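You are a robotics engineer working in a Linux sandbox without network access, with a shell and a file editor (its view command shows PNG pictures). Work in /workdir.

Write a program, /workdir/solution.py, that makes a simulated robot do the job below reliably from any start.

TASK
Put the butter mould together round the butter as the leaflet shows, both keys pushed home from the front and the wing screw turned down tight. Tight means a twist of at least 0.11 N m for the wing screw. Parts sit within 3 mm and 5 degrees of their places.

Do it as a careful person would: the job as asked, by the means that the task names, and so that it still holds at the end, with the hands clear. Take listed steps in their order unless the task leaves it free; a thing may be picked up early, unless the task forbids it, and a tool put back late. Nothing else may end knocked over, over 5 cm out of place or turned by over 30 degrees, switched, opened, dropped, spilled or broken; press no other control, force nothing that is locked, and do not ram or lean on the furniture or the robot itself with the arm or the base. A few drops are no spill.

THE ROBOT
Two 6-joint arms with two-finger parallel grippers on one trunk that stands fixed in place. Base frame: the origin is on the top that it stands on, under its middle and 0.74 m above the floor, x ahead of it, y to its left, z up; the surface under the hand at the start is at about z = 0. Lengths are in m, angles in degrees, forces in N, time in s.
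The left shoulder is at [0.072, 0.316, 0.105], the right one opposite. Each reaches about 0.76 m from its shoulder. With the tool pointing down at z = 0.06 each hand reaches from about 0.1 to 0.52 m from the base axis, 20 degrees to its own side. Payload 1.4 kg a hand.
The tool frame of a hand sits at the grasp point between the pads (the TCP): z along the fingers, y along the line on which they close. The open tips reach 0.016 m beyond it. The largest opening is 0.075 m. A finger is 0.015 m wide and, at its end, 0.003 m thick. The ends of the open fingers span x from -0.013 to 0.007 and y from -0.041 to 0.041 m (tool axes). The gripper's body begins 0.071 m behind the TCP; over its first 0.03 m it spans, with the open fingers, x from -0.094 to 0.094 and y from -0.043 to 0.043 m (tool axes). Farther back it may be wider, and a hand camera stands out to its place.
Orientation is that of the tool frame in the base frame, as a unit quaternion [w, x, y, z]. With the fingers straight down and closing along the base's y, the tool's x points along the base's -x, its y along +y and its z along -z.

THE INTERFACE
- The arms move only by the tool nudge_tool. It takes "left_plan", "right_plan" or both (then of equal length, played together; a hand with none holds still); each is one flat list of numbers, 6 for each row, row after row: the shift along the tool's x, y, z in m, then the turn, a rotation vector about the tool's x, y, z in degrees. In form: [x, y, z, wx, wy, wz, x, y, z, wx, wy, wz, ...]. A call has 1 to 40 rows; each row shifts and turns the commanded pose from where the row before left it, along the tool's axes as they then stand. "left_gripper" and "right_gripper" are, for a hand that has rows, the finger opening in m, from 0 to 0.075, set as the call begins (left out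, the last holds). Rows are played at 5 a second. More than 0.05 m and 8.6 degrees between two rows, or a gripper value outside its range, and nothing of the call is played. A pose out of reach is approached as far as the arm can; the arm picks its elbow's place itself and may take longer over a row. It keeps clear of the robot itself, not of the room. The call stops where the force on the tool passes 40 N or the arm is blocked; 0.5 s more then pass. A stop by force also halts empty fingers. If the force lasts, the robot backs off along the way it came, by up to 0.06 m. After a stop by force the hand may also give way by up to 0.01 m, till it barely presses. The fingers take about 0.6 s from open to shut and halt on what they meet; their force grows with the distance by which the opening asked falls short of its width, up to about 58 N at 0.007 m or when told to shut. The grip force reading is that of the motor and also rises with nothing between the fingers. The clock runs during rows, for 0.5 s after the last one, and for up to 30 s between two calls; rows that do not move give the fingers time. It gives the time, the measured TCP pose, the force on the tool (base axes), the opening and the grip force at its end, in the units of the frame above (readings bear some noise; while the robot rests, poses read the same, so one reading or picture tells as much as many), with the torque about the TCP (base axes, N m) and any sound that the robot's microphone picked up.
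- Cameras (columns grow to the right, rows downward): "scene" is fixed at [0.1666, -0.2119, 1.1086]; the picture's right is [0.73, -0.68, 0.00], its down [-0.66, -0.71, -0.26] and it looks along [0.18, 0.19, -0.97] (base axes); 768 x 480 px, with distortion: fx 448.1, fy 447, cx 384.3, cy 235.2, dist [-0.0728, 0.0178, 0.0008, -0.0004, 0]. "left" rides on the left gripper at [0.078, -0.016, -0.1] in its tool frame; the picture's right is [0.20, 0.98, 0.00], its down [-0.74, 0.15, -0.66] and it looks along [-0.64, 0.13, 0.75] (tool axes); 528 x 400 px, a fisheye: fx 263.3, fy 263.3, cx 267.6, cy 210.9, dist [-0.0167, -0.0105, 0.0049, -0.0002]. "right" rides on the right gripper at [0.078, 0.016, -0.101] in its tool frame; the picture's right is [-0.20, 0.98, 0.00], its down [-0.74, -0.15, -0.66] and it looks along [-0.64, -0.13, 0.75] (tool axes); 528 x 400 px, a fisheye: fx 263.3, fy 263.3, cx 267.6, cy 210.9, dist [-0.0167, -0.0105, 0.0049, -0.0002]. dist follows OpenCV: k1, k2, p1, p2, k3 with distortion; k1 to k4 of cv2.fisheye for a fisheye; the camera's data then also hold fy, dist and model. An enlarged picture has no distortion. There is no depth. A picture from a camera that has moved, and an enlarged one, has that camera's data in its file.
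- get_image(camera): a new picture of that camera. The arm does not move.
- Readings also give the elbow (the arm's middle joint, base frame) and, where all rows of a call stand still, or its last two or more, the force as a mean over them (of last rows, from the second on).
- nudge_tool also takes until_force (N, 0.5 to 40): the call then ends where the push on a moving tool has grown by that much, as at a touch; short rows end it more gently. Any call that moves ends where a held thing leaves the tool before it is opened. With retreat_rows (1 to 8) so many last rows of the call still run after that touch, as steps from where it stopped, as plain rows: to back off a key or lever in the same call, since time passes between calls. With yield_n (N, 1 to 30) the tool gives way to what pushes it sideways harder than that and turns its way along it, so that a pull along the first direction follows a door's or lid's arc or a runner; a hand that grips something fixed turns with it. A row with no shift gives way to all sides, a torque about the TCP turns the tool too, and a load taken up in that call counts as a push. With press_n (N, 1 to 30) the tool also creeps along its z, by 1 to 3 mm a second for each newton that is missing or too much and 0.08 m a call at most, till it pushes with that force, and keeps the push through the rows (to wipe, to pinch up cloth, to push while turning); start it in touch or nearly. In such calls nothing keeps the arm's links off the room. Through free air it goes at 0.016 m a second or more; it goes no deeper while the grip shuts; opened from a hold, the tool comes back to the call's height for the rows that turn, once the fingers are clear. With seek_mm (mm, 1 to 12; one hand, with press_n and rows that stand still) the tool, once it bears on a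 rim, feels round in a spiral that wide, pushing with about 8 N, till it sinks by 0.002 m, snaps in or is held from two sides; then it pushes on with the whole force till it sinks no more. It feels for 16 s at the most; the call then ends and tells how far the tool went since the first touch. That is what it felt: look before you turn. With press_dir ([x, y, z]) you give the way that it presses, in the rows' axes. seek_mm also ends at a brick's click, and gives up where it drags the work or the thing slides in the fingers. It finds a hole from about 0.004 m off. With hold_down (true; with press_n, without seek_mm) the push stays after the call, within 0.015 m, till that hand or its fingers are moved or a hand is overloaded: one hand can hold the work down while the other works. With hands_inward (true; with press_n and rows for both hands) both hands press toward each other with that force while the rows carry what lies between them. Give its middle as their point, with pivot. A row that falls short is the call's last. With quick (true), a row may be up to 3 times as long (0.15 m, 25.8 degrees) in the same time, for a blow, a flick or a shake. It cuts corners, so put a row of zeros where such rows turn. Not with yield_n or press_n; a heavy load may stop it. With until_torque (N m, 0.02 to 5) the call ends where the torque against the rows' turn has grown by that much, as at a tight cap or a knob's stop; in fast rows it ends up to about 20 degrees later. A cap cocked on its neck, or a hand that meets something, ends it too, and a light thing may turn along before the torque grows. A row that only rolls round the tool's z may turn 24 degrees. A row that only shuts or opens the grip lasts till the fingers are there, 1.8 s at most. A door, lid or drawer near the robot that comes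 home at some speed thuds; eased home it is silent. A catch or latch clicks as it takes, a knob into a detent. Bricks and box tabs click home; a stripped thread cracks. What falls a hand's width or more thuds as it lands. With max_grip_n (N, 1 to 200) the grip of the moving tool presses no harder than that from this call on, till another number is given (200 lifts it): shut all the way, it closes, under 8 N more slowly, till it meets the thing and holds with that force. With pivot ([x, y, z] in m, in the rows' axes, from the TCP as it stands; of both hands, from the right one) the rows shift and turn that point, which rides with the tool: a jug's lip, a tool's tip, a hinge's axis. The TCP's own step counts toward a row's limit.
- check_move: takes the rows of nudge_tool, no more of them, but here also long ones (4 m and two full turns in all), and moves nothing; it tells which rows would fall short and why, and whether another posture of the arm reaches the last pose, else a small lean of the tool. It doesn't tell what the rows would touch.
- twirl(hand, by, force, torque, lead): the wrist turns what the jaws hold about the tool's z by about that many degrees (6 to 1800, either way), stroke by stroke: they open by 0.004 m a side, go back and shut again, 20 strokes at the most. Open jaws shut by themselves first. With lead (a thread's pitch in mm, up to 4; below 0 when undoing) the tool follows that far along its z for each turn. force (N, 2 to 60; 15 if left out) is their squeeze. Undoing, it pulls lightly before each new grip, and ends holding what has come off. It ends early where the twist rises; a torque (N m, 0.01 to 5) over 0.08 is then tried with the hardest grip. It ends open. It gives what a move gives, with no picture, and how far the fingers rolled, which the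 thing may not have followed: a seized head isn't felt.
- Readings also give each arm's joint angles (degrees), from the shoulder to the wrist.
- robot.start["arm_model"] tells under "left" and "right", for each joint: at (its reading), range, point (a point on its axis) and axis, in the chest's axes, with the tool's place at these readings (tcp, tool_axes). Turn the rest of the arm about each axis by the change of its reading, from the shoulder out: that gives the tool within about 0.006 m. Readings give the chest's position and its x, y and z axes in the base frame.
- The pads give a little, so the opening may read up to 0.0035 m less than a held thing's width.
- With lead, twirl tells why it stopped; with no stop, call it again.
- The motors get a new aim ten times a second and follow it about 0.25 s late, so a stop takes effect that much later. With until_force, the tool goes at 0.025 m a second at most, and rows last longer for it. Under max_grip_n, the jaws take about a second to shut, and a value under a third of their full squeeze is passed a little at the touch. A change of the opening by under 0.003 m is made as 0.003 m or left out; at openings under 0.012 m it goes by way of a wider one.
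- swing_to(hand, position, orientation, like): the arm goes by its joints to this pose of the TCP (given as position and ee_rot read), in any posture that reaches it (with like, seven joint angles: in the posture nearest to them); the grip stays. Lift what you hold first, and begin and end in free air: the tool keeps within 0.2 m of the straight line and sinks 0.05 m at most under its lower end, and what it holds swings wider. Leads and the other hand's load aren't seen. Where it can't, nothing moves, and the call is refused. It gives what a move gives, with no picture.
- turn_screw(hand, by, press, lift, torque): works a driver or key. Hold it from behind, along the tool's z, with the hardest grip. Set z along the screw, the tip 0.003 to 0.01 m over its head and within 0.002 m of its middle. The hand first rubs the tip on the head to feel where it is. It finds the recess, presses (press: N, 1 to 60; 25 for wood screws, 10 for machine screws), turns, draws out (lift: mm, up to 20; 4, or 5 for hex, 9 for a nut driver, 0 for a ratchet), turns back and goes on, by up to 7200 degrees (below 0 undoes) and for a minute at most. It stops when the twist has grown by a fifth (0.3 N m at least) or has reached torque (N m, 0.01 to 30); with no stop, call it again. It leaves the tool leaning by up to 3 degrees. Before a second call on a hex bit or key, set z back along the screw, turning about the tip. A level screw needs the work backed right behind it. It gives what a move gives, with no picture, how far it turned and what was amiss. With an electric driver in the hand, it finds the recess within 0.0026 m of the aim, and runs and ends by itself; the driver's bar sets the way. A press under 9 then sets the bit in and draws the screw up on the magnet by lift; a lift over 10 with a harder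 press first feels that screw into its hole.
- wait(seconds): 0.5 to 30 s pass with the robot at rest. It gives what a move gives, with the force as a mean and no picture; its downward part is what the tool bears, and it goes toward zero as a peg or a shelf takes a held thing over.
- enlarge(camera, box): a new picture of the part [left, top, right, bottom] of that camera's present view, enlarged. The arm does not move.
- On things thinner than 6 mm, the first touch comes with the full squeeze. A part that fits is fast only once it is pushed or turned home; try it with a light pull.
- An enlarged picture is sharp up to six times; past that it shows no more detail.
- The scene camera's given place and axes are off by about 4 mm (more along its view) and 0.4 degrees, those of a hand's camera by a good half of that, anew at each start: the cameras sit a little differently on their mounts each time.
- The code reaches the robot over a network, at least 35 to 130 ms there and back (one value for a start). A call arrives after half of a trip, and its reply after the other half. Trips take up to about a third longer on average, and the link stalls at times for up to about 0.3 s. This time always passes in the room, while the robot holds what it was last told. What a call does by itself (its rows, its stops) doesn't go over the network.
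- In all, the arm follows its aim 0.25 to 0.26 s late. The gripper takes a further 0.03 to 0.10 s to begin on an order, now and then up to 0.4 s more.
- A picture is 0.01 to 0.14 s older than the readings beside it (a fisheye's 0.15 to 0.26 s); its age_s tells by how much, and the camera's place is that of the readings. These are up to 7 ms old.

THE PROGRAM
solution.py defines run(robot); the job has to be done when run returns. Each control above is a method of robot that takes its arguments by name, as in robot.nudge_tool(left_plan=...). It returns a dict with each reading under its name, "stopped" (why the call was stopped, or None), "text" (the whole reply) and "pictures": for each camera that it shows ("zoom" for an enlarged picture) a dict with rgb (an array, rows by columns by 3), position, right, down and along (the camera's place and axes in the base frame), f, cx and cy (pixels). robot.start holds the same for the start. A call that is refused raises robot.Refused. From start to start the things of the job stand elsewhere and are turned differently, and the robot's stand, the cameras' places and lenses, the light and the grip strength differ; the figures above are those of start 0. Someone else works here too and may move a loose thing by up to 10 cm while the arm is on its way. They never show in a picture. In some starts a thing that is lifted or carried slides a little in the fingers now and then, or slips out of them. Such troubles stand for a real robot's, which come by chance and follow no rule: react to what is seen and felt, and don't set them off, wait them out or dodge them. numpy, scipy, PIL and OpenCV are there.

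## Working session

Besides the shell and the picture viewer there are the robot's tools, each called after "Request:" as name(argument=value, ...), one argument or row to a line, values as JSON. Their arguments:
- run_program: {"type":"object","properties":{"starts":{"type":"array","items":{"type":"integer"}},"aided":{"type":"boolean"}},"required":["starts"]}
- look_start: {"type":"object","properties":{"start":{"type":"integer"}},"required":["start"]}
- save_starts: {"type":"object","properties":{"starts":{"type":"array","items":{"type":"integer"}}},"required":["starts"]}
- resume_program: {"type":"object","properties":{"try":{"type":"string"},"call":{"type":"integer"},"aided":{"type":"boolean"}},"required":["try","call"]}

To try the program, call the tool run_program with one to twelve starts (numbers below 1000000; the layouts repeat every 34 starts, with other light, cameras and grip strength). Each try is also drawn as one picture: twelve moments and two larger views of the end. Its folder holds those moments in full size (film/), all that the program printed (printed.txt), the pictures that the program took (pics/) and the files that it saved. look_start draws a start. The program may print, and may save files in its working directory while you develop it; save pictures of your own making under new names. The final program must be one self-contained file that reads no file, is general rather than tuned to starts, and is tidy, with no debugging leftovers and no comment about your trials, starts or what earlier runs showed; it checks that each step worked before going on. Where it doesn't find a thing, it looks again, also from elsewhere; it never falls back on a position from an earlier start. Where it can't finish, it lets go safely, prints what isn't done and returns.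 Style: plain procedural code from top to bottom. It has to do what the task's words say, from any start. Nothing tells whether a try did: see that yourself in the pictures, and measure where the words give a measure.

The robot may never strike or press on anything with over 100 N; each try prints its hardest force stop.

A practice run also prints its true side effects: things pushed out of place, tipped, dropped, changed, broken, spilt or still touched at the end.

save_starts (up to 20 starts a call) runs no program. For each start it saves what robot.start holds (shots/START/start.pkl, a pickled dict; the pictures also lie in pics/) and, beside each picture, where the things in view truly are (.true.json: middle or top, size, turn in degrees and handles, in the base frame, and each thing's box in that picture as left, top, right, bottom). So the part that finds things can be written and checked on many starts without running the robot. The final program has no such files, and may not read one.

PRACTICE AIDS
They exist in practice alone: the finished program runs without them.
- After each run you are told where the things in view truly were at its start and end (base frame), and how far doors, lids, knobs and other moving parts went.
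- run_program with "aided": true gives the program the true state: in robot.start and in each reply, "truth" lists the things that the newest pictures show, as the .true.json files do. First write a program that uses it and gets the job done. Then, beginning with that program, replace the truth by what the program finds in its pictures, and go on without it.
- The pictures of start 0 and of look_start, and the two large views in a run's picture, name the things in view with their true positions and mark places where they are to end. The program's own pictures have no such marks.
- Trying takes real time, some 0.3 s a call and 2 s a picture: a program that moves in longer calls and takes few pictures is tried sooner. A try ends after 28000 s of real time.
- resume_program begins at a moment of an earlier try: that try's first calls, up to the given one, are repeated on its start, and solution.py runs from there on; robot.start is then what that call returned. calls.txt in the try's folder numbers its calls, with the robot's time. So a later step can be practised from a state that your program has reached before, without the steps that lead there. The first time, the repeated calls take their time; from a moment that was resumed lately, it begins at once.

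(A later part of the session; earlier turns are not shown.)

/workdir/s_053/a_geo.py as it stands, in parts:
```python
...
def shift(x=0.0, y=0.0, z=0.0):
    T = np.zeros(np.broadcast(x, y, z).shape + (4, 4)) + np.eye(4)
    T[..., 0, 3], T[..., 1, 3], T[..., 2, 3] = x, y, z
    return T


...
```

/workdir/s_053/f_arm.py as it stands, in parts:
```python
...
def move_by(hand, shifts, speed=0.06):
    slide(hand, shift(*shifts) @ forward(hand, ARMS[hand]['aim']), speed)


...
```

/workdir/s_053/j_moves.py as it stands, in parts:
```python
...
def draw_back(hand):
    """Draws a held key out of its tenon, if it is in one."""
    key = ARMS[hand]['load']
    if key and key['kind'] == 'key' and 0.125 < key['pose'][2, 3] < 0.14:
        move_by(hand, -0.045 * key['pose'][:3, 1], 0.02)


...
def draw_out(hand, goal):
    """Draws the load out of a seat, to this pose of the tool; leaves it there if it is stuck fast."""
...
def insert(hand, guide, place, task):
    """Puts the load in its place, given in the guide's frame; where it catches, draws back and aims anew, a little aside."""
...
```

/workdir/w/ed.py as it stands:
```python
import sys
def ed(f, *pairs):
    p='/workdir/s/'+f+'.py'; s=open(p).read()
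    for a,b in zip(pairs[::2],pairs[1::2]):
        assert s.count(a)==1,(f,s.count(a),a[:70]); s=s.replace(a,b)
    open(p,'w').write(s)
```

```bash
cd /workdir; for r in 047 048 050; do echo == $r; wc -l < runs/${r}_start74/trace.txt; cut -c1-120 runs/${r}_start74/trace.txt | tail -n +4 | head -24; done; grep -n "STOP\|stopp" runs/048_start74/calls.txt | head -3; tail -12 runs/048_start74/calls.txt | cut -c1-200
```

```text
== 047
8
54:1.0s 53.8/0.0 | 47:1.0s 47.9/6.1 | t:0.7s 47.9/6.1 | o:1.0s 65.9/0.2 | 
54:0.8s 53.9/0.1 | 47:1.0s 46.8/10.2 STOP | t:0.7s 46.8/11.0 | o:1.0s 65.8/0.2 | 
54:1.1s 53.8/0.1 | 47:0.9s 47.9/6.0 | t:0.8s 47.9/6.0 | o:1.0s 65.9/0.1 | 
54:1.1s 53.9/0.1 | 47:1.0s 48.2/6.8 | t:0.8s 48.2/7.4 | o:1.0s 66.2/0.0 | 
54:0.9s 54.2/0.1 | 47:1.7s 47.5/0.0 STOP | t:0.9s 47.5/0.0 | o:0.9s 65.5/0.2 | 
== 048
7
54:1.0s 54.2/0.1 | 51:0.8s 51.4/0.2 | 48:0.9s 47.5/8.5 STOP | t:0.8s 47.5/9.1 | o:1.0s 65.5/0.1 | 
54:1.0s 53.5/0.0 | 51:1.3s 50.6/0.4 | 48:0.9s 47.2/8.3 | t:0.8s 47.2/8.2 | o:0.8s 66.2/0.0 | 
54:1.1s 54.2/0.0 | 51:1.3s 51.2/0.0 | 48:1.0s 47.4/8.1 STOP | t:0.7s 47.4/7.6 | o:1.0s 66.4/0.0 | 
54:1.1s 54.4/0.0 | 51:1.3s 51.0/0.1 | 48:1.3s 47.6/0.0 | t:0.8s 47.6/0.0 | o:0.9s 65.6/0.1 | 
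== 050
7
54:0.8s 53.8/0.1 | 47:1.4s 46.9/13.3 STOP | t:1.4s 46.9/12.9 | o:1.0s 65.9/0.0 | 
54:1.4s 53.9/0.1 | 47:1.0s 46.9/9.8 STOP | t:1.4s 47.0/10.1 | o:0.9s 66.0/0.2 | 
54:0.9s 54.0/0.1 | 47:1.2s 47.3/8.9 STOP | t:1.4s 47.3/8.6 | o:1.0s 66.2/0.0 | 
54:0.8s 54.2/0.0 | 47:1.6s 47.6/0.0 STOP | t:1.4s 47.6/0.0 | o:1.0s 65.6/0.0 | 
190 306.0 s nudge_tool
191 307.0 s nudge_tool
192 308.3 s nudge_tool
193 309.3 s nudge_tool
194 310.0 s nudge_tool
195 311.0 s nudge_tool
196 311.8 s nudge_tool
197 312.8 s nudge_tool
198 314.1 s nudge_tool
199 315.4 s nudge_tool
200 316.2 s nudge_tool
201 317.1 s nudge_tool
```

```bash
cd /workdir; cat > w/g1.py <<'E'
import numpy as np
def run(robot):
    f=open('trace.txt','w'); h='left'
    def go(tag,g,rows,**k):
        r=robot.nudge_tool(**{h+'_plan':[float(v) for v in rows]},**({h+'_gripper':g} if g is not None else {}),**k)
        if tag: print(f"{round(r[h+'_finger_gap']*1e3,1)}/{r[h+'_gripper_force']}"+('S' if r['stopped'] else ''),end=tag,file=f,flush=True)
        return r
    rng=np.random.default_rng(0); at=np.zeros(3)
    for i in range(CYCLES):
        r=variant(go,[0]*6,i)
        go('',0.072,[0]*6); print('| ' if i%4<3 else '\n',end='',file=f)
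        if r[h+'_gripper_force']<0.8: break
        to=rng.uniform(-1,1,3)*(0.016,0.002,2); d=to-at; at=to
        go('',None,[d[0],d[1],0,0,0,d[2]])
E
cp w/g1.py solution.py; cat >> solution.py <<'E'
CYCLES=48
def variant(go,still,i):
    go(' ',0.0,still,max_grip_n=6)
    go(' ',None,[0,0,-0.006,0,0,0]*4); return go(' ',None,[0,0,0.006,0,0,0]*4)
E
grep -n "butter" s/b_shapes.py s/i_plan.py s/h_look.py s/e_clear.py | cut -c1-260
```

```text
s/b_shapes.py:146:    'butter': shape('butter', [prism(rect(95.6, 50.8), 0, 32.2, bevel=3.2)]),
s/i_plan.py:76:    """Poses where the part can be set down for a while, and how welcome each is; butter stays on its slab or the pattern block if it can."""
s/i_plan.py:83:    if part['kind'] == 'butter':
s/i_plan.py:260:                if kind in ('pattern', 'butter'):
s/i_plan.py:276:    return [thing for thing in standing() if thing['kind'] in PARTS and thing['kind'] != 'butter' and 'on' not in thing]
s/h_look.py:15:    """The thing's play about its middle; butter and keys that lie flat stay so."""
s/h_look.py:16:    lift = 0 if thing['kind'] in ('butter', 'key') and thing['pose'][2, 2] > 0.9999 else 1
s/h_look.py:45:    tries = dict(butter=[UPRIGHT], key=[UPRIGHT], screw=turn('z', np.arange(-90, 90, 15) * DEG)).get(thing['kind'], shift(z=np.array((0, 0.008, 0.016))))
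s/e_clear.py:37:WALLS['butter'] = np.array([walls_of(prism(rect(95, 50), 0, 35.5))])
s/e_clear.py:113:    'butter': part_type(50, 72, GENTLE, (0, grips_at([(0, 23)], TILTS)), (0.15, grips_at([(0, 28)], TILTS)), (0.3, grips_at([(9, 32), (13, 31)], (0, -3))),
s/e_clear.py:137:    'butter': (),
s/e_clear.py:160:    step('butter', 'butter', (0, 0, 43.9, 0), (0, 0, 25), (0, 0, 4), (-1.5, -1.5), (3, 3)),
```

Request:
resume_program(
  try="045_start74",
  call=160,
)

```text
start 74: the program ran to its end; ended at 617 s after 240 calls; force stops 0; side effects: none; picture: runs/055_start74/film.png
truly, at the start (base frame, m): mould base middle [0.425, 0.244, 0.078], turned 92.0 degrees; pattern block middle [0.149, 0.122, 0.006], turned 91.0 degrees; block of butter middle [0.33, 0.02, 0.021], turned -95.0 degrees; pressing block middle [0.429, -0.121, 0.017], turned 167.0 degrees; long side middle [0.388, 0.552, 0.037], turned -69.0 degrees; end board middle [0.313, 0.523, 0.033], turned -69.0 degrees; wooden key middle [0.187, -0.004, 0.009], turned 162.0 degrees; long side middle [0.425, 0.566, 0.037], turned -69.0 degrees; end board middle [0.35, 0.537, 0.033], turned -69.0 degrees; wooden key middle [0.221, -0.161, 0.009], turned -154.0 degrees; bridge bar middle [0.238, 0.247, 0.008], turned -97.0 degrees; wing screw middle [0.464, 0.58, 0.032], turned -69.0 degrees; drying block middle [0.389, 0.552, 0.01], turned -69.0 degrees; leaflet middle [0.631, -0.056, 0.133], turned -92.0 degrees; butter slab middle [0.33, 0.02, 0.003], turned -95.0 degrees
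truly, at the end (base frame, m): mould base middle [0.386, 0.274, 0.078], turned 105.0 degrees; pattern block middle [0.387, 0.274, 0.038], turned -74.0 degrees; block of butter middle [0.329, 0.03, 0.021], turned -95.0 degrees; pressing block middle [0.429, -0.121, 0.017], turned 167.0 degrees; long side middle [0.388, 0.552, 0.037], turned -69.0 degrees; end board middle [0.313, 0.523, 0.033], turned -69.0 degrees; wooden key middle [0.187, -0.004, 0.009], turned 162.0 degrees; long side middle [0.425, 0.566, 0.037], turned -69.0 degrees; end board middle [0.35, 0.537, 0.033], turned -69.0 degrees; wooden key middle [0.221, -0.161, 0.009], turned -154.0 degrees; bridge bar middle [0.196, 0.375, 0.008], turned -91.0 degrees; wing screw middle [0.464, 0.58, 0.032], turned -69.0 degrees; butter slab middle [0.329, 0.031, 0.003], turned -91.0 degrees; leaflet middle [0.631, -0.056, 0.133], turned -92.0 degrees
```

```bash
cd /workdir; cat runs/055_start74/trace.txt; cat s/e_clear.py
```

```text
48.0/3.7 48.0/4.2 48.0/4.3 | 48.1/5.0 48.1/4.7 48.1/4.4 | 48.5/4.9 48.4/4.5 48.4/4.4 | 46.4/18.2 47.0/7.8 47.0/7.8 
47.9/3.4 46.4/8.6 46.3/7.6 | 48.1/4.2 44.8/1.8 45.8/8.2 | 46.0/8.0 46.0/7.3 46.0/7.8 | 46.1/7.8 46.1/8.1 46.1/8.1 
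46.6/6.2 46.6/5.7 46.6/5.9 | 46.8/7.3 46.7/7.1 46.7/7.7 | 46.6/6.8 46.4/6.6 46.4/7.2 | 46.3/7.3 46.3/6.5 46.3/6.5 
46.8/5.2 46.8/4.8 46.8/4.6 | 45.5/11.3 45.8/8.0 45.8/7.4 | 46.0/7.7 46.0/7.7 46.0/7.7 | 46.6/5.9 46.6/6.4 46.6/5.3 
47.5/4.5 45.0/17.8 45.7/9.4 | 45.8/8.4 45.8/8.0 45.8/8.1 | 45.6/10.9 45.5/9.2 45.5/9.2 | 46.4/7.8 46.6/7.2 46.6/7.5 
46.8/5.1 46.8/5.3 46.8/4.8 | 45.8/7.4 45.8/7.6 45.8/7.8 | 47.6/4.7 45.4/8.4 45.5/8.5 | 46.0/6.4 46.0/5.7 46.0/5.8 
45.8/7.2 45.8/6.7 45.8/6.7 | 46.6/4.2 46.6/4.3 46.6/4.7 | 46.1/6.3 46.1/6.3 46.1/6.5 | 46.6/5.3 46.6/4.1 46.6/4.3 
45.7/8.0 45.7/7.7 45.7/7.8 | 45.6/8.0 45.6/7.7 45.6/7.5 | 46.3/6.2 46.2/6.3 46.2/6.5 | 46.0/6.6 46.0/6.6 46.0/6.9 
46.8/4.5 46.7/4.1 46.6/3.1 | 45.6/7.1 45.6/7.7 45.6/7.5 | 46.3/4.9 46.3/5.6 46.3/5.1 | 46.0/6.3 46.0/6.6 46.0/6.5 
46.0/7.0 46.0/8.2 46.0/7.8 | 45.8/6.6 45.8/7.1 45.8/7.1 | 45.4/9.8 45.2/9.9 45.2/9.7 | 47.0/6.5 46.9/5.8 46.9/5.5 
46.4/5.1 46.3/4.8 46.3/4.6 | 46.9/4.7 46.9/4.1 46.9/4.5 | 45.8/7.5 45.8/7.4 45.8/7.0 | 46.7/4.6 46.7/4.5 46.7/4.3 
45.7/7.6 45.7/7.5 45.7/7.4 | 46.6/4.0 46.6/4.8 46.6/4.4 | 46.3/5.8 46.3/4.9 46.3/5.5 | 46.6/5.0 46.6/5.1 46.6/4.4 


# ---------------------------------------------------------------- keeping clear of things

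def row_of(a, b, count, radius):
    return np.c_[np.linspace(a, b, count), np.full(count, radius)] * MM


def gripper_balls(hand, gap):
    """The gripper as balls (x, y, z, radius) in the tool frame."""
    x, y = grid(np.linspace(-85, -2, 6), np.linspace(-34, 34, 5))
    balls = [np.c_[x, y, np.full(30, -78), np.full(30, 11)] * MM, row_of((-44, 0, -110), (-44, 0, -190), 4, 31),
             row_of((0, 0, -113), (70, -15 * SIDE[hand], -113), 5, 10), row_of((86, -18 * SIDE[hand], -108), (92, -18 * SIDE[hand], -114), 2, 17)]
    fin = np.array([(5, 16), (-5, 16), (-17, 3), (-26, -10), (-37, -24), (-50, -37), (-70, -47), (-94, -53), (-94, -68), (-40, -60), (11, -62), (9, -45),
                    (7, -30), (7, -15), (7, 0), (6, 8), (-11, 9), (-21, -4), (-31, -17), (-60, -42), (-82, -50), (-10, -15), (-15, -35)])
    thick = np.interp(fin[:, 1], (-50, -11, 16), (23, 7.2, 2.5))
    for y in (gap / MM / 2 + 0 * thick, gap / MM / 2 + thick):
        balls += [np.c_[fin[:, 0], side * y, fin[:, 1], np.where(fin[:, 1] > 10, -3, 0)] * MM for side in (-1, 1)]
    return np.vstack(balls)


ARM_BALLS = {1: row_of((0, 0, 130), (0, 0, 264), 3, 45), 2: row_of((0, 0, 60), (245, 0, 60), 6, 42),
             3: np.vstack([row_of((0, 0, 0), (74, 0, 0), 3, 42), row_of((74, 0, 45), (74, 0, 60), 2, 32)])}


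def walls_of(pr):
    """Six planes (normal, offset) that enclose a prism."""
    loop = pr['loops'][0]
    if len(loop) != 4:
        loop = rect(*(pr['high'] - pr['low'])[:2], at=(pr['high'] + pr['low'])[:2] / 2)
    normals = unit((np.roll(loop, -1, 0) - loop)[:, ::-1] * (1, -1))
    planes = np.vstack([np.c_[normals, np.zeros(4), -(normals * loop).sum(1)], (0, 0, 1, -pr['high'][2]), (0, 0, -1, pr['low'][2])])
    return np.c_[planes[:, :3] @ pr['R'].T, planes[:, 3]]


WALLS = {kind: np.array([walls_of(pr) for pr in body['prisms']]) for kind, body in SHAPES.items()}
WALLS['butter'] = np.array([walls_of(prism(rect(95, 50), 0, 35.5))])
FIXTURES = np.array([walls_of(prism(rect(200, 110, at=(-50, 0)), 0, 900))] +
                    [walls_of(prism(rect(*size, at=root[:2] / MM), 0, height)) for root in ROOT.values() for size, height in (((110, 110), 150), ((100, 224), 60))])


def obstacles(scene):
    return np.concatenate([FIXTURES] + [WALLS[thing['kind']] @ inv(thing['pose']) for thing in scene])


def distance(walls, points):
    """How far each point is from the nearest obstacle, up to 8 cm."""
    flat_points = np.float32(points.reshape(-1, 3))
    low, high = flat_points.min(0, initial=9), flat_points.max(0, initial=-9)
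    near = (walls[..., :3] @ (low + high) / 2 - np.abs(walls[..., :3]) @ (high - low) / 2 + walls[..., 3]).max(1) < 0.08
    found = np.full(len(flat_points), 0.08, np.float32)
    for planes in np.float32(walls[near]):
        beyond = planes[:, :3] @ flat_points.T + planes[:, 3:]
        found = np.minimum(found, np.minimum(beyond.max(0), 0) + np.sqrt((np.maximum(beyond, 0)**2).sum(0)))
    return found.reshape(points.shape[:-1])


def load_balls(kind, held):
    points = SHAPES[kind]['points']
    points = points[::len(points) // 70 + 1]
    return np.c_[apply(held, points), np.zeros(len(points))]


def arm_walls(hand, q):
    """An arm as an obstacle for the other one."""
    frames = links(hand, q)
    boxes = ((1, rect(90, 90), 0, 310), (2, rect(400, 90, at=(160, 0)), -30, 105), (6, rect(205, 130, at=(5, 0)), -200, 16))
    return np.array([walls_of(prism(*box)) @ inv(frames[k]) for k, *box in boxes])


def arm_balls(frames, balls):
    """The middles and radii of these balls of the tool and of those of the arm."""
    points = np.concatenate([apply(frames[6], balls[:, :3])] + [apply(frames[k], b[:, :3]) for k, b in ARM_BALLS.items()], -2)
    return points, np.concatenate([balls[:, 3]] + [b[:, 3] for b in ARM_BALLS.values()])


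def gap_between(points, radii, others, their_radii):
    return (norm(points[..., None, :] - others) - radii[:, None] - their_radii).min((-1, -2))


def clearance(hand, q, balls, walls, floor=0.0):
    """For each posture, how far the arm and these balls of its tool keep from the obstacles and from this height."""
    frames = links(hand, q)
    points, radii = arm_balls(frames, balls)
    spare = np.minimum(distance(walls, points), points[..., 2] - floor) - radii
    upper_arm = apply(inv(frames[1]), points[..., :len(balls), :])
    upper_arm[..., 2] -= np.clip(upper_arm[..., 2], 0, 0.264)
    return np.minimum(spare.min(-1), (norm(upper_arm) - balls[:, 3]).min(-1) - 0.052)


# ---------------------------------------------------------------- grips, and where the parts belong

def grips_at(points, tilts, yaws=(0, 180), leans=(0,)):
    """Poses of the tool in a part's frame: from above, turned, tilted about the closing line (plus: camera up), leaning sideways."""
    i, tilt, yaw, lean = grid(np.arange(len(points)), *(np.array(angles) * DEG for angles in (tilts, yaws, leans)))
    at = np.array(points)[i] * MM
    return turn('z', yaw) @ shift(at[:, 0], 0, at[:, 1]) @ turn('x', lean) @ turn('y', -tilt) @ turn('x', np.pi)


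def part_type(width, opening, force, *ranked):
    """The fingers open to opening and shut with this force.

    Grips come with a cost; those that cost 1 or more lean or lie off the middle, and only serve to bring a part within better reach."""
    grips, costs = np.concatenate([grips for _, grips in ranked]), np.concatenate([np.full(len(grips), cost) for cost, grips in ranked])
    awkward = costs + 0.8 * np.arccos(np.clip(-grips[:, 2, 2], -1, 1))
    return dict(width=width * MM, opening=opening * MM, force=force, grips=grips, final=costs < 1, awkward=awkward)


FIRM, GENTLE = 200, 4
TILTS, FEW_TILTS = (0, 8, -8, 16, -16, 25, -25, 35, -35), (0, -18, -35)
PARTS = {
    'pattern': part_type(52, 75, FIRM, (0, grips_at([(0, 18)], TILTS)), (0.35, grips_at([(35, 20)], (15, 17))), (1, grips_at([(0, 20)], FEW_TILTS, leans=(5, -5)))),
    'butter': part_type(50, 72, GENTLE, (0, grips_at([(0, 23)], TILTS)), (0.15, grips_at([(0, 28)], TILTS)), (0.3, grips_at([(9, 32), (13, 31)], (0, -3))),
                        (1, grips_at([(0, 28)], FEW_TILTS, leans=(7, -7)))),
    'side': part_type(10, 28, FIRM, (0, grips_at([(68, 56)], TILTS)), (0.9, grips_at([(0, 68), (12, 68)], TILTS))),
    'end': part_type(10, 28, FIRM, (0, grips_at([(0, 51)], TILTS)), (0.1, grips_at([(10, 51)], TILTS)), (0.5, grips_at([(0, 58), (10, 58)], TILTS))),
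    'press': part_type(25.8, 46, FIRM, (0, grips_at([(0, 29)], TILTS, range(0, 360, 45))), (0.3, grips_at([(0, 33)], TILTS, range(0, 360, 45)))),
    'bar': part_type(54, 75, FIRM, (0, grips_at([(0, 18)], TILTS)), (1, grips_at([(0, 22)], FEW_TILTS, leans=(7, -7))),
                     (1, grips_at([(45, 18), (-45, 18)], FEW_TILTS)), (1.3, grips_at([(80, 18), (-80, 18)], FEW_TILTS))),
    'key': part_type(14, 36, FIRM, (0, shift(y=-0.025) @ grips_at([(0, 19.5)], (-27, -33, -38), (-90,))), (0, shift(y=-0.018) @ grips_at([(0, 19)], (0, 15, -15, -30), (90, -90))),
                     (1, shift(y=-0.018) @ grips_at([(0, 22)], FEW_TILTS, (90, -90), (12, -12)))),
    'screw': part_type(50, 72, FIRM, (0, grips_at([(0, 36)], TILTS, (90, -90))),
                       (0, shift(z=0.042) @ grips_at([(0, 0)], (72, -72, 82, -82, 93, -93, 105, -105), (90, -90)) @ shift(z=-0.01))),
}


def grips_round(width, across, xs, ys, zs):
    """Grips from all sides, shallow and deep, round each of these points of a part; they close along one of its axes."""
    x, y, z, roll, flip, depth = grid(xs, ys, zs, np.arange(0, 360, 15) * DEG, (0, np.pi), (3.5, 10))
    axis = dict(x=turn('z', np.pi / 2), y=np.eye(4), z=turn('x', np.pi / 2))[across]
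    grips = shift(x * MM, y * MM, z * MM) @ axis @ turn('y', roll) @ turn('z', flip) @ shift(z=(depth - 16) * MM)
    return dict(width=width * MM, opening=min(width + 20, 75) * MM, force=FIRM, grips=grips, awkward=0.5 * (depth < 5))


SPARE_GRIPS = {  # for a part that has fallen; the other hand then takes it over
    'pattern': (grips_round(52, 'y', (-36, 36), [0], [6]), grips_round(12, 'z', (-38, 38), (-16, 16), [6])),
    'butter': (),
    'side': (grips_round(64, 'z', (-35, 0, 35), [0], [32]), grips_round(10, 'y', (-67, -35, 35, 67), [0], (9, 30, 55))),
    'end': (grips_round(56, 'z', (-45, -17, 17, 45), [0], [28]), grips_round(10, 'y', (-45, 0, 45), [0], (9, 46))),
    'press': (grips_round(52, 'y', (-35, 35), [0], [5]), grips_round(10, 'z', (-38, 38), (-16, 16), [5])),
    'bar': (grips_round(54, 'y', (-60, 60), [0], [8]), grips_round(16, 'z', (-60, 60), (-17, 17), [8])),
    'key': (grips_round(6.9, 'x', [0], (9, 14), [4.5]), grips_round(9, 'z', [0], (9, 14), [4.5])),
    'screw': (grips_round(15.2, 'x', [0], [0], [9]), grips_round(15.2, 'y', [0], [0], [9])),
}


def step(name, kind, place, hover, near, let_go, within, beside=0, bear=0):
    """A part's place on the base, with two stations on the way there and the least and most height at which it is let go (mm).

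    Within tells for these two heights how far off the part may be seen if it has not caught on the way. A part that hides its
    place is aimed from beside it; one that slides in level bears down on its way."""
    turns = {'key': [0], 'screw': range(0, 360, 30)}.get(kind, [0, 180])
    return dict(name=name, kind=kind, places=flat(place[0] * MM, place[1] * MM, (place[3] + np.array(turns)) * DEG) @ shift(z=place[2] * MM),
                hover=np.array(hover) * MM, near=np.array(near) * MM, let_go=np.array(let_go) * MM, within=np.array(within) * MM,
                beside=beside * MM, bear=bear * MM)


STEPS = (
    step('pattern block', 'pattern', (0, 0, 31.9, 0), (0, 0, 30), (0, 0, 10.5), (-1, 0), (3.2, 3.2)),
    step('butter', 'butter', (0, 0, 43.9, 0), (0, 0, 25), (0, 0, 4), (-1.5, -1.5), (3, 3)),
    step('back side', 'side', (0, 32.03, 23.3, 0), (0, 10, 66), (0, 0, 12), (1, 4.5), (4.8, 6.5)),
    step('front side', 'side', (0, -32.03, 23.3, 0), (0, -10, 66), (0, 0, 12), (1, 4.5), (4.8, 6.5)),
    step('first end board', 'end', (55.05, 0, 31.9, 90), (0, 0, 72), (0, 0, 59), (3, 16), (8, 21)),
    step('second end board', 'end', (-55.05, 0, 31.9, 90), (0, 0, 72), (0, 0, 59), (3, 16), (8, 21)),
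    step('pressing block', 'press', (0, 0, 75.9, 0), (0, 0, 32), (0, 0, 16), (0, 3), (4, 7)),
    step('bridge bar', 'bar', (0, 0, 115.9, 0), (0, 0, 62), (0, 0, 47), (-1, 2), (5, 7), beside=45),
    step('first key', 'key', (100, -0.45, 131.9, 0), (0, -56, 18), (0, -45, 3), (-7, -7), (2.5, 2.5), bear=4),
    step('second key', 'key', (-100, -0.45, 131.9, 0), (0, -56, 18), (0, -45, 3), (-7, -7), (2.5, 2.5), bear=4),
    step('wing screw', 'screw', (0, 0, 122.5, 0), (0, 0, 28), (0, 0, 13.5), (-2, -2), (3.2, 3.2)),
)
```

```bash
cd /workdir; python3 - <<'E'
import sys; sys.path.insert(0,'w')
from ed import ed
ed('j_moves', """    draw_back(hand)
    draw_out(hand, shift(z=0.02)""", """    draw_back(hand)
    if ARMS[hand]['grip']['force'] == GENTLE:
        move_by(hand, 0.005 * UP, 0.012)  # a light grip settles anew as it takes the weight
    draw_out(hand, shift(z=0.02)""")
E
grep -n "STEP wing" runs/053_start52/trace.txt | head -3; sed -n '/STEP wing/,$p' runs/053_start52/trace.txt | cut -c1-220 | head -70; cat runs/053_start52/printed.txt
```

```text
244: 700 STEP wing screw
256: 725 STEP wing screw+
260: 727 STEP wing screw++
 700 STEP wing screw
 700 pick left screw (447.0,152.5,20.7,150.0) grip [-0. 10. 43.] tilt -82 lean 0  up [ 0.    0.97 -0.26]
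 704   look l screw m0.71/419 w0.67 shift [ 2.7  0.1 -2.6]
 707   look l screw m0.72/449 w0.66 shift [ 1.1  0.2 -0.2]
 710   look l screw m0.72/446 w0.65 shift [ 0.6 -0.3  0. ]
 713   look l screw m0.71/451 w0.64 shift [0.9 0.3 0.1]
 716   look l screw m0.72/454 w0.67 shift [ 0.7 -0.1  0.1]
 718   gap 49.0 59.8
 722   look l | load m0.71/451 slip [ 0.3 -0.4  0.2] [-0.  -0.2  0.1]
 722 insert wing screw
 723 TROUBLE route no clear way for the left arm
 723 STEP recover
 725 STEP wing screw+
 725 insert wing screw
 726 TROUBLE route no clear way for the left arm
 726 STEP recover+
 727 STEP wing screw++
 727 insert wing screw
 728 TROUBLE route no clear way for the left arm
 728 STEP recover++
 729 STEP wing screw+++
 729 insert wing screw
 730 TROUBLE route no clear way for the left arm
 730 STEP recover+++
 731 STEP wing screw++++
 731 insert wing screw
 732 TROUBLE route no clear way for the left arm
 732 STEP recover++++
 733 STEP wing screw+++++
 733 insert wing screw
 734 TROUBLE route no clear way for the left arm
 734 STEP recover+++++
 735 STEP wing screw++++++
 735 insert wing screw
 736 TROUBLE route no clear way for the left arm
 736 STEP recover++++++
 737 STEP wing screw+++++++
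 737 insert wing screw
 738 TROUBLE route no clear way for the left arm
 738 STEP recover+++++++
 739 set_down (548.0,272.5,20.7,-30.0) 0
 743   look l | load m0.68/450 slip [ 0.3 -0.4  0.2] [-0.1 -0.2  0.1]
Stopped because no clear way for the left arm. Not done: wing screw, tightening the wing screw.
calls 751 real s 1202 cpu 91 rss 425
```

```bash
cd /workdir; cat w/env.py; cat s/i_plan.py
```

```text
import time,sys,glob
for f in sorted(glob.glob('/workdir/s/[a-x]_*.py'))+['/workdir/w/ut.py','/workdir/w/dv.py']: exec(compile(open(f).read(),f,'exec'))
np.set_printoptions(precision=2, suppress=True, linewidth=200)
def err(t,tr):
    k={'full rack':'rack'}.get(t['kind'],t['kind'])
    c=[u for u in tr if u['kind']==k]
    if not c: return '?'
    at=middle_of(t) if k!='leaflet' else t['pose'][:3,3]
    u=min(c,key=lambda u:norm(at[:2]-u['centre'][:2])); d=norm(at[:2]-u['centre'][:2])*1e3
    a=wrap(yaw_of(t['pose'])-yaw_of(u['pose']))/DEG
    if k not in('key','rack','leaflet','base'): a=(a+90)%180-90
    return ('!!' if d>25 or abs(a)>10 else '')+f"{d:.0f}/{a:.0f}/{t.get('match',0):.2f}/{t.get('colour',0):.1f}"
class Rep:
    Refused=KeyError
    def __init__(s,log): s.log=log; s.start=log[0][2]
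def survey_views(run):
    log=load(run); R=Rep(log); THINGS.clear()
    for a in ARMS.values(): a['offset']=np.zeros(6)
    begin(R); V=[]
    for n,kw,r,t in log[1:]:
        if n=='nudge_tool' and isinstance(r,dict): take_readings(r)
        elif n=='get_image' and kw['camera']!='scene': R.get_image=lambda camera:r; V.append(picture(kw['camera']))
        if len(V)==8: break
    return V
def replay(run):
    global LOG,STATES
    LOG=load(run); STATES,T=pickle.load(open(f'/workdir/runs/{run}/states.pkl','rb')); TABLE.update(T)
def restore(st):
    A,T=copy.deepcopy(st); THINGS[:]=T
    for h in SIDE: ARMS[h].clear(); ARMS[h].update({'barred':[],'tried':[],**A[h]})
import copy
def state_at(call): return [s for s in STATES if s[0]<=call][-1]
def feed_from(n):
    R=Rep(LOG); ROBOT['robot']=R; R.get_image=lambda camera:copy.deepcopy(LOG[n][2]); R.enlarge=lambda **k:copy.deepcopy(LOG[n+1][2])
def relook(call):
    n,before,k,hand,a,kw,after=state_at(call); restore(before); feed_from(n); subject=THINGS[k] if k is not None else None
    return glance(hand,subject,*a,**kw),subject,hand
def shown(call,both=True):
    n,before,k,hand,a,kw,after=state_at(call); restore(after); feed_from(n); v=picture(hand); z=enlarged(v,np.zeros((1,3)))
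    things=([THINGS[k]]+([THINGS[k]['on']] if 'on' in THINGS[k] else []) if k is not None else [])+([ARMS[hand]['load']] if ARMS[hand]['load'] else [])
    return [overlay(w,things,THINGS) for w in ([v,z] if both else [z])]


# ---------------------------------------------------------------- choosing hands, grips and spots on the table

def joint_room(hand, stations):
    """The least room that the joints have at the stations (first axis) of each way of the tool."""
    return room(hand, joints_for(hand, np.array(stations))).min(0)


def merits(hand, stations, balls, walls, least=2.5 * DEG):
    """How good each way of the tool is at its stations; below zero where it cannot be used."""
    spare = joint_room(hand, stations)
    merit, usable = np.full(spare.shape, -1.0), spare > least
    if usable.any():
        q = joints_for(hand, np.array(stations)[:, usable])
        clear = clearance(hand, q, balls, np.concatenate([walls, PARKED_WALLS[OTHER[hand]]])).min(0)
        merit[usable] = np.where(clear > 2.5 * MM, 1 + np.minimum(clear / (8 * MM), 1) + np.minimum(spare[usable] / (8 * DEG), 1), -1)
        for tried in ARMS[hand]['tried']:
            merit[usable] *= np.where(np.abs(q[0] - tried).max(-1) < 12 * DEG, 0.6, 1)
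    return merit


def way_out(T):
    """The way in which open fingers leave what they are round: straight up, or back along themselves if they close aslant."""
    return np.where(np.abs(T[..., 2:3, 1]) < 0.22, UP, -T[..., :3, 2])


def taking_stations(T):
    away = way_out(T)
    return [T, shift(*np.moveaxis(away * np.where(away[..., 2:] == 1, 0.02, 0.05), -1, 0)) @ T]


def placing_stations(mould, task, grips):
    return [mould @ (shift(*way) @ task['places'][:, None] @ grips) for way in (max(task['let_go'][1], 0) * UP, task['near'])]


def releasing_balls(hand, kind):
    return np.vstack([gripper_balls(hand, PARTS[kind]['width'] + extra) for extra in (0, 0.007)])


def taking_merits(hand, part, pose, scene=None, spare=None):
    kind, walls = spare or PARTS[part['kind']], obstacles((scene or standing(part)) + [dict(kind=part['kind'], pose=pose)])
    return merits(hand, taking_stations(pose @ kind['grips']), gripper_balls(hand, kind['opening']), walls)


def spare_grips(part):
    return SPARE_GRIPS[part['kind']] if 'on' in part or part['pose'][2, 2] < 0.99 else ()


def takeable(part, pose, scene=None, spares=()):
    """The merit of the best grip on the part at this pose; below zero where no hand can take it."""
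    return max(taking_merits(hand, part, pose, scene, spare).max() for hand in SIDE for spare in (None, *spares))


def placing_merits(hand, part, base, task, grips):
    """For each way round that the part may lie in its place, and each grip, how well the hand can put it there."""
    return merits(hand, placing_stations(base['pose'], task, grips), releasing_balls(hand, part['kind']), obstacles(standing(part)), 1.5 * DEG)


def onward_merits(part, base, task):
    """For each hand and grip, how well it can put the part in its place."""
    kind = PARTS[part['kind']]
    return np.where(kind['final'], [placing_merits(hand, part, base, task, kind['grips']).max(0) for hand in SIDE], -1)


def chart_of(things):
    return distance(obstacles(things)[len(FIXTURES):], CELLS + 3 * MM * UP)


def free_chart(things):
    """How far each spot of the table is from these things, the robot and the table's edge."""
    return np.minimum(distance(obstacles(things), CELLS + 3 * MM * UP), TABLE['inland'] - 0.02)


def free_spots(part, keep_out, attitude=None):
    """Poses where the part can be set down for a while, and how welcome each is; butter stays on its slab or the pattern block if it can."""
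    x, y, yaw = grid(np.arange(0.16, 0.55, 0.025), np.arange(-0.45, 0.5, 0.025), np.arange(0, 360, 30) * DEG)
    rest = resting(part['kind'], attitude if attitude is not None else LYING_SCREW if part['kind'] == 'screw' else UPRIGHT)
    half = apply(rest, SHAPES[part['kind']]['corners']).max(0)[:2]
    points = apply(flat(x, y, yaw), np.c_[np.transpose(grid(np.linspace(-1, 1, 7), (-1, 0, 1))) * half, np.zeros(21)])
    free = on_map(free_chart(standing(part) + keep_out), points).min(1)
    poses, welcome = (flat(x, y, yaw) @ rest)[free > 0.03], 6 * free[free > 0.03]
    if part['kind'] == 'butter':
        along, yaw = grid((-0.03, 0, 0.03), np.arange(0, 180, 15) * DEG)
        clean = [slab['pose'] @ flat(along, 0, yaw) @ shift(z=0.005) for slab in of_kind('slab')]
        clean += [block['pose'] @ flat(0, 0, yaw[:12]) @ shift(z=0.012) for block in of_kind('pattern') if 'on' in block]
        poses = np.concatenate([shift(z=-0.005) @ poses] + clean)
        welcome = np.r_[welcome - 5, np.zeros(len(poses) - len(welcome))]
    return poses, welcome


def choose_grip(part, onward):
    """The hand and the grip with which the part can go straight to its place, or None."""
    kind = PARTS[part['kind']]
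    take = np.array([taking_merits(hand, part, part['pose']) for hand in SIDE])
    worth = np.where(np.minimum(take, onward) > 0, take / 2 + onward - kind['awkward'], -9)
    hand, grip = np.unravel_index(worth.argmax(), worth.shape)
    return (list(SIDE)[hand], kind['grips'][grip]) if worth.max() > -9 else None


def spot_for_load(hand):
    """A free spot where the hand can set its load down with the grip it has, and how far above it the fingers have to stay."""
    part = ARMS[hand]['load']
    for rise in (0, 0.006, 0.012, 0.024):
        for attitude in (None, *FALLEN[part['kind']]):
            poses, welcome = free_spots(part, [], attitude)
            stations = taking_stations(shift(z=rise) @ poses @ inv(ARMS[hand]['held']))
            merit = merits(hand, stations, gripper_balls(hand, ARMS[hand]['gap'] + 0.007), obstacles(standing()))
            if merit.max(initial=-1) > 0:
                return poses[np.where(merit > 0, merit + welcome - norm(poses[:, :2, 3] - tool(hand)[:2, 3]), -99).argmax()], rise
    raise Trouble(f"there is no free spot for the {part['kind']}")


def choose_relay(part, onward, keep_out=()):
    """A hand, a grip and a free spot from which the part gets to its place in one more move, else in two."""
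    kind = PARTS[part['kind']]
    poses, welcome = free_spots(part, list(keep_out))
    take = np.array([taking_merits(hand, part, part['pose']) for hand in SIDE])
    spare = np.minimum(np.stack([joint_room(hand, taking_stations(poses[:, None] @ kind['grips'])) for hand in SIDE], 1) / (8 * DEG), 1.3)
    first, last = np.where(take > 0, spare, -1).max((1, 2)), np.where(onward > 0, spare, -1).max((1, 2))
    between = np.minimum(spare, np.minimum(spare, (last + np.minimum(welcome, 0))[:, None, None]).max(0, initial=-1)).max((1, 2))
    worth = np.minimum(first, np.maximum(last, 0.2 * between)) + welcome - 0.5 * norm(poses[:, :2, 3] - part['pose'][:2, 3])
    moved = np.abs(poses - part['pose']).max((1, 2)) > 0.02
    options, direct = [], 0
    for k in [k for k in np.argsort(-worth) if first[k] > 0.4 and moved[k] and max(last[k], between[k]) > 0.4][:600]:
        there = np.array([taking_merits(hand, part, poses[k]) for hand in SIDE])
        both = np.where(np.minimum(take, there) > 0, np.minimum(take, there) - kind['awkward'], -9)
        hand, grip = np.unravel_index(both.argmax(), both.shape)
        if both.max() > -9:
            options.append((worth[k] + both.max() + 2 * np.where(onward > 0, there, 0).max(), list(SIDE)[hand], kind['grips'][grip], poses[k]))
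            direct += np.minimum(onward, there).max() > 0
        if direct > 20:
            break
    if not options:
        raise Trouble(f"no hand can take the {part['kind']} to a free spot")
    return max(options, key=lambda option: option[0])[1:]


def push_spots(part, points, way):
    """Where fingertips can begin to move a part this way, each with its cost: behind its foot, else on its flat top or behind its upper corners."""
    own, middle, top = WALLS[part['kind']] @ inv(part['pose']), middle_of(part), points[:, 2].max()
    foot, crest = points[points[:, 2] < points[:, 2].min() + 0.013], points[points[:, 2] > top - 0.008]
    aims = [(0, np.r_[foot[:, :2].mean(0), foot[:, 2].min() + 0.005])]
    if 'on' in part:
        aims += [(2, crest.mean(0) + share * (crest[norm(crest - crest.mean(0)).argmax()] - crest.mean(0)) - 0.004 * UP) for share in (-0.85, 0, 0.85)]
    lines = [(cost, aim - np.arange(0, 0.2, 0.002)[:, None] * way) for cost, aim in aims]
    spots = [(cost, line[np.argmax(distance(own, line) > 0.017)]) for cost, line in lines]
    return spots + [(3, np.r_[middle[:2], top + 0.006])] * int(top - points[:, 2].min() < 0.017 and part['kind'] != 'key')


def choose_push(part):
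    """For a part that no hand can take: a hand, the pose of its shut fingers at the part, how far they bear down, and the shift that frees it; or None."""
    others, points, options = obstacles(standing(part)), apply(part['pose'], SHAPES[part['kind']]['points'][::7]), []
    least = np.clip(distance(others, points) - 0.003, -1, np.clip(distance(others, points).min() - 0.0015, -0.002, 0.01))
    for heading in np.arange(0, 360, 15) * DEG:
        way = turn('z', yaw_of(part['pose']) + heading)[:3, 0]
        for length in (0.03, 0.06, 0.1, 0.15):
            swept = points + np.linspace(0.02, length, 6)[:, None, None] * way
            if np.any(distance(others, swept) < least) or on_map(TABLE['inland'], swept).min() < 0.03:
                break
            after = min(takeable(part, shift(*share * length * way) @ part['pose'], None, spare_grips(part)) for share in (0.7, 1))
            falls_free = 'on' in part and distance(others, (middle_of(part) + length * way) * (1, 1, 0)) > 0.02
            for hand, (cost, spot) in product(SIDE, push_spots(part, points, way) if after > 0 or falls_free else ()):
                tips = shift(*spot) @ turn('z', yaw_of(part['pose']) + heading + np.arange(4) * np.pi / 2) @ turn('x', np.pi)
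                T, balls = (leaning(hand, tips, np.arange(-40, 45, 8) * DEG) @ shift(z=-0.016)).reshape(-1, 4, 4), gripper_balls(hand, 0)
                merit = np.minimum(merits(hand, taking_stations(T), balls, obstacles(standing())),
                                   merits(hand, [shift(*share * (length + 0.012) * way) @ T for share in (0.5, 1)], balls, others))
                worth = merit + after - cost + T[:, 2, 2] * -3 + np.cos(4 * heading) - 8 * length
                options += [(worth[k], hand, T[k], 0.013 * (cost == 3), (length + 0.012) * way) for k in np.flatnonzero(merit > 0)]
    return max(options, key=lambda option: option[0])[1:] if options else None


def choose_meeting(giver, kind, grip, width, onward):
    """Where in the air the other hand can take over a part that is held with this grip: worth, the part's pose and that hand's grip."""
    taker, rng, grips = OTHER[giver], np.random.default_rng(0), PARTS[kind]['grips']
    giving, taking = gripper_balls(giver, width + 0.012), gripper_balls(taker, PARTS[kind]['opening'])
    apart = np.min([gap_between(apply(grips @ shift(z=-a), taking[:, :3]), taking[:, 3], apply(grip @ shift(z=-b), giving[:, :3]), giving[:, 3])
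                    for a, b in ((0, 0), (0.025, 0), (0, 0.025))], 0)
    poses = shift(*rng.uniform((0.25, -0.12, 0.17), (0.42, 0.12, 0.3), (12000, 3)).T)
    poses[:, :3, :3] = Rotation.from_quat(rng.normal(size=(len(poses), 4))).as_matrix()
    poses = poses[joint_room(giver, [poses @ grip @ shift(z=-back) for back in (0, 0.07)]) > 8 * DEG]
    spare = joint_room(taker, [poses[:, None] @ grips @ shift(z=-back) for back in (0, 0.1)])
    worth = np.minimum(spare / (15 * DEG), 1) + np.minimum(apart / 0.02, 1.5) + 2 * (onward[list(SIDE).index(taker)] > 0) - PARTS[kind]['awkward']
    worth[(spare < 6 * DEG) | (apart < 0.012) | ~PARTS[kind]['final']] = -9
    walls = obstacles(standing())
    for i, k in zip(*np.unravel_index(np.argsort(-worth, None)[:min(200, np.sum(worth > -9))], worth.shape)):
        q, theirs = joints_for(giver, poses[i] @ grip), joints_for(taker, poses[i] @ grips[k] @ shift(z=np.array((0, -0.1))))
        clear = min(clearance(giver, q, giving, walls, 0.05), clearance(taker, theirs, taking, walls, 0.05).min())
        if clear > 0.03 and gap_between(*arm_balls(links(taker, theirs), taking), *arm_balls(links(giver, q), giving)).min() > 0.012:
            return worth[i, k], poses[i], grips[k]
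    return -9, None, None


def choose_spare(part, onward):
    """For a fallen part: a hand, a grip and its kind with which it can be taken and passed to the other hand; or None."""
    options = []
    for hand in SIDE:
        for spare in spare_grips(part):
            merit = taking_merits(hand, part, part['pose'], None, spare)
            worth = merit - spare['awkward'] - 2 * (part['pose'] @ spare['grips'])[:, 2, 2]
            for k in [k for k in np.argsort(-worth) if merit[k] > 0][:10]:
                meeting = choose_meeting(hand, part['kind'], spare['grips'][k], spare['width'], onward)[0]
                options += [(worth[k] + meeting, hand, spare['grips'][k], spare)] * int(meeting > -9)
    return max(options, key=lambda option: option[0])[1:] if options else None


# ---------------------------------------------------------------- choosing where the base stands, and its way there

POST_GRIPS = np.array([flat(x, 0, quarter * np.pi / 2) @ shift(z=0.098) @ turn('x', np.pi) for x in (-0.1, 0.1) for quarter in range(4)])
FOOTPRINT = np.transpose(grid(np.linspace(-0.123, 0.123, 11), np.linspace(-0.069, 0.069, 7), [0.0]))


def done(task):
    return any(thing.get('task') == task['name'] for thing in THINGS)


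def unplaced(kind):
    return [part for part in of_kind(kind) if 'task' not in part]


def mould_at(pose, task):
    """The mould as it stands when this step begins."""
    earlier = STEPS[:[other is task for other in STEPS].index(True)]
    return [dict(kind='base', pose=pose)] + [dict(kind=other['kind'], pose=pose @ other['places'][0]) for other in earlier]


def fitting_grips(hand, task):
    """Which grips keep the gripper clear of the mould at this step."""
    walls = obstacles(mould_at(UPRIGHT, task))[len(FIXTURES):]
    balls, T = releasing_balls(hand, task['kind']), np.array(placing_stations(UPRIGHT, task, PARTS[task['kind']]['grips']))[:, 0]
    return PARTS[task['kind']]['final'] & ((distance(walls, apply(T, balls[:, :3])) - balls[:, 3]).min((0, 2)) > 3 * MM)


def turning_poses(hand, mould, angles):
    """Poses of the upright tool over the screw, turned by these angles from the middle of the wrist's range."""
    x, y = mould[..., 0, 3], mould[..., 1, 3]
    return flat(x, y, np.arctan2(ROOT[hand][1] - y, ROOT[hand][0] - x) + angles) @ shift(z=0.154) @ turn('x', np.pi)


def turning_room(hand, mould):
    return joint_room(hand, [turning_poses(hand, mould, angle * DEG) for angle in range(-90, 91, 45)])


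def tightness(spare, least=2.8 * DEG):
    return np.where(spare > least, (np.maximum(8 - spare / DEG, 0) / 4)**2, np.inf)


def site_costs(poses):
    """How awkward the work would be with the base at each of these poses; infinite where a step could not be done."""
    cost = tightness(np.maximum(*(turning_room(hand, poses) for hand in SIDE)), -2 * DEG)
    for task in [task for task in STEPS[-2::-1] + STEPS[-1:] if not done(task)]:
        kind, alive = task['kind'], np.flatnonzero(cost < 30)
        best = np.full(len(poses), np.inf)
        for hand in SIDE:
            fitting = fitting_grips(hand, task)
            direct = np.mean([taking_merits(hand, part, part['pose'])[fitting] > 0 for part in unplaced(kind)] or [fitting[fitting]], 0)
            for chunk in np.array_split(alive, len(alive) // 300 + 1):
                q = joints_for(hand, np.array(placing_stations(poses[chunk, None, None], task, PARTS[kind]['grips'][fitting])))
                spare = room(hand, q).min(0)
                if kind in ('pattern', 'butter'):
                    wrist = apply(inv(poses[chunk, None, None]) @ links(hand, np.nan_to_num(q[0]))[3], ARM_BALLS[3][:, :3])
                    spare[(distance(WALLS['base'], wrist) - ARM_BALLS[3][:, 3]).min(-1) < 5 * MM] = -1
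                each = tightness(spare).min(1) + PARTS[kind]['awkward'][fitting] + 0.6 * (1 - direct)
                best[chunk] = np.minimum(best[chunk], each.min(1, initial=np.inf))
        cost += best
    return cost


def workable(pose, task):
    """Whether a whole arm keeps clear at this step, with the base at this pose."""
    stations = placing_stations(pose, task, PARTS[task['kind']]['grips'][PARTS[task['kind']]['final']])
    return any(merits(hand, stations, releasing_balls(hand, task['kind']), obstacles(mould_at(pose, task)), 2.8 * DEG).max() > 0 for hand in SIDE)


def loose_parts():
    return [thing for thing in standing() if thing['kind'] in PARTS and thing['kind'] != 'butter' and 'on' not in thing]


def plan_base(base):
    """The way of the base to a good site, as a list of (pose, number of the hand and grip that moves it there)."""
    at = base['pose'][:2, 3]
    steps = [np.arange(np.ceil((low - v) / 0.02), (high - v) / 0.02) for v, low, high in zip(at, (0.17, -0.36), (0.58, 0.44))] + [np.arange(36)]
    i, j, k = grid(*steps)
    poses = flat(at[0] + 0.02 * i, at[1] + 0.02 * j, yaw_of(base['pose']) + 10 * DEG * k)
    start, loose = np.argmin(np.abs(i) + np.abs(j) + k), loose_parts()
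    charts = np.dstack([free_chart(standing(*group_of(base), *loose))] + [chart_of([part]) for part in loose]).transpose(2, 0, 1)
    least = np.hstack([[on_map(chart, apply(chunk, FOOTPRINT)).min(1) for chart in charts] for chunk in np.array_split(poses, 20)])
    fixed, free = least[0], least[1:]
    open_poses = np.flatnonzero(fixed >= min(0.012, fixed[start]))
    usable = np.zeros((16, len(poses)), bool)
    usable[:, open_poses] = [joint_room(hand, [poses[open_poses] @ grip]) > 5 * DEG for hand in SIDE for grip in POST_GRIPS]
    toll = 0.05 + 0.4 * np.clip(1 - fixed / 0.03, 0, 1) + 0.4 * np.clip(1 - free / 0.025, 0, 1).sum(0)
    nodes = np.arange(17 * len(poses), dtype=np.int32).reshape(17, -1)  # a row for each grip, and a last one for the base by itself
    grip, pose = np.nonzero(usable)
    edges = [(nodes[grip, pose], nodes[16, pose], np.full(len(pose), 0.5, np.float32))]
    for move in np.transpose(grid(*[(-1, 0, 1)] * 3))[:13]:
        to = np.roll(nodes[0].reshape([len(axis) for axis in steps]), -move, (0, 1, 2)).ravel()
        grip, pose = np.nonzero(usable & usable[:, to] & (np.abs(i[to] - i) + np.abs(j[to] - j) < 3))
        edges.append((nodes[grip, pose], nodes[grip, to[pose]], np.float32((toll + toll[to])[pose] * norm(move) / 2)))
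    a, b, weight = (np.concatenate(column) for column in zip(*edges))
    far, before = dijkstra(coo_matrix((weight, (a, b)), (nodes.size,) * 2).tocsr(), False, nodes[16, start], True)
    total = far[-len(poses):] + 3 * np.clip(1 - fixed / 0.05, 0, 1) + np.array([part.get('berth', 2) for part in loose]) @ np.clip(1 - free / 0.06, 0, 1)
    total[np.isfinite(total)] += site_costs(poses[np.isfinite(total)])
    sites = (k for k in np.argsort(total)[:200] if np.isfinite(total[k]) and all(done(task) or workable(poses[k], task) for task in STEPS))
    site = next(sites, None)
    if site is None:
        raise Trouble('there is no site where the base can be worked on')
    node, way = nodes[16, site], []
    while before[node] >= 0:
        if node < nodes[16, 0]:
            way.insert(0, (poses[node % len(poses)], node // len(poses)))
        node = before[node]
    return way


def in_the_way(base, way):
    """A loose part that the base would touch on this way, or put out of the hands' reach."""
    poses = np.array([pose for pose, _ in way])
    for part in loose_parts():
        task = next(task for task in STEPS[::-1] if task['kind'] == part['kind'])
        moulds = [thing for x, y in disc(0.012, corners=4) for thing in mould_at(shift(x, y) @ poses[-1], task)]
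        shut_in = takeable(part, part['pose'], standing(part, *group_of(base)) + moulds) < 0
        touched = on_map(chart_of([part]), apply(poses, FOOTPRINT)).min() < 0.012
        if (shut_in or touched) and (takeable(part, part['pose']) > 0 or choose_push(part)):
            return part
```

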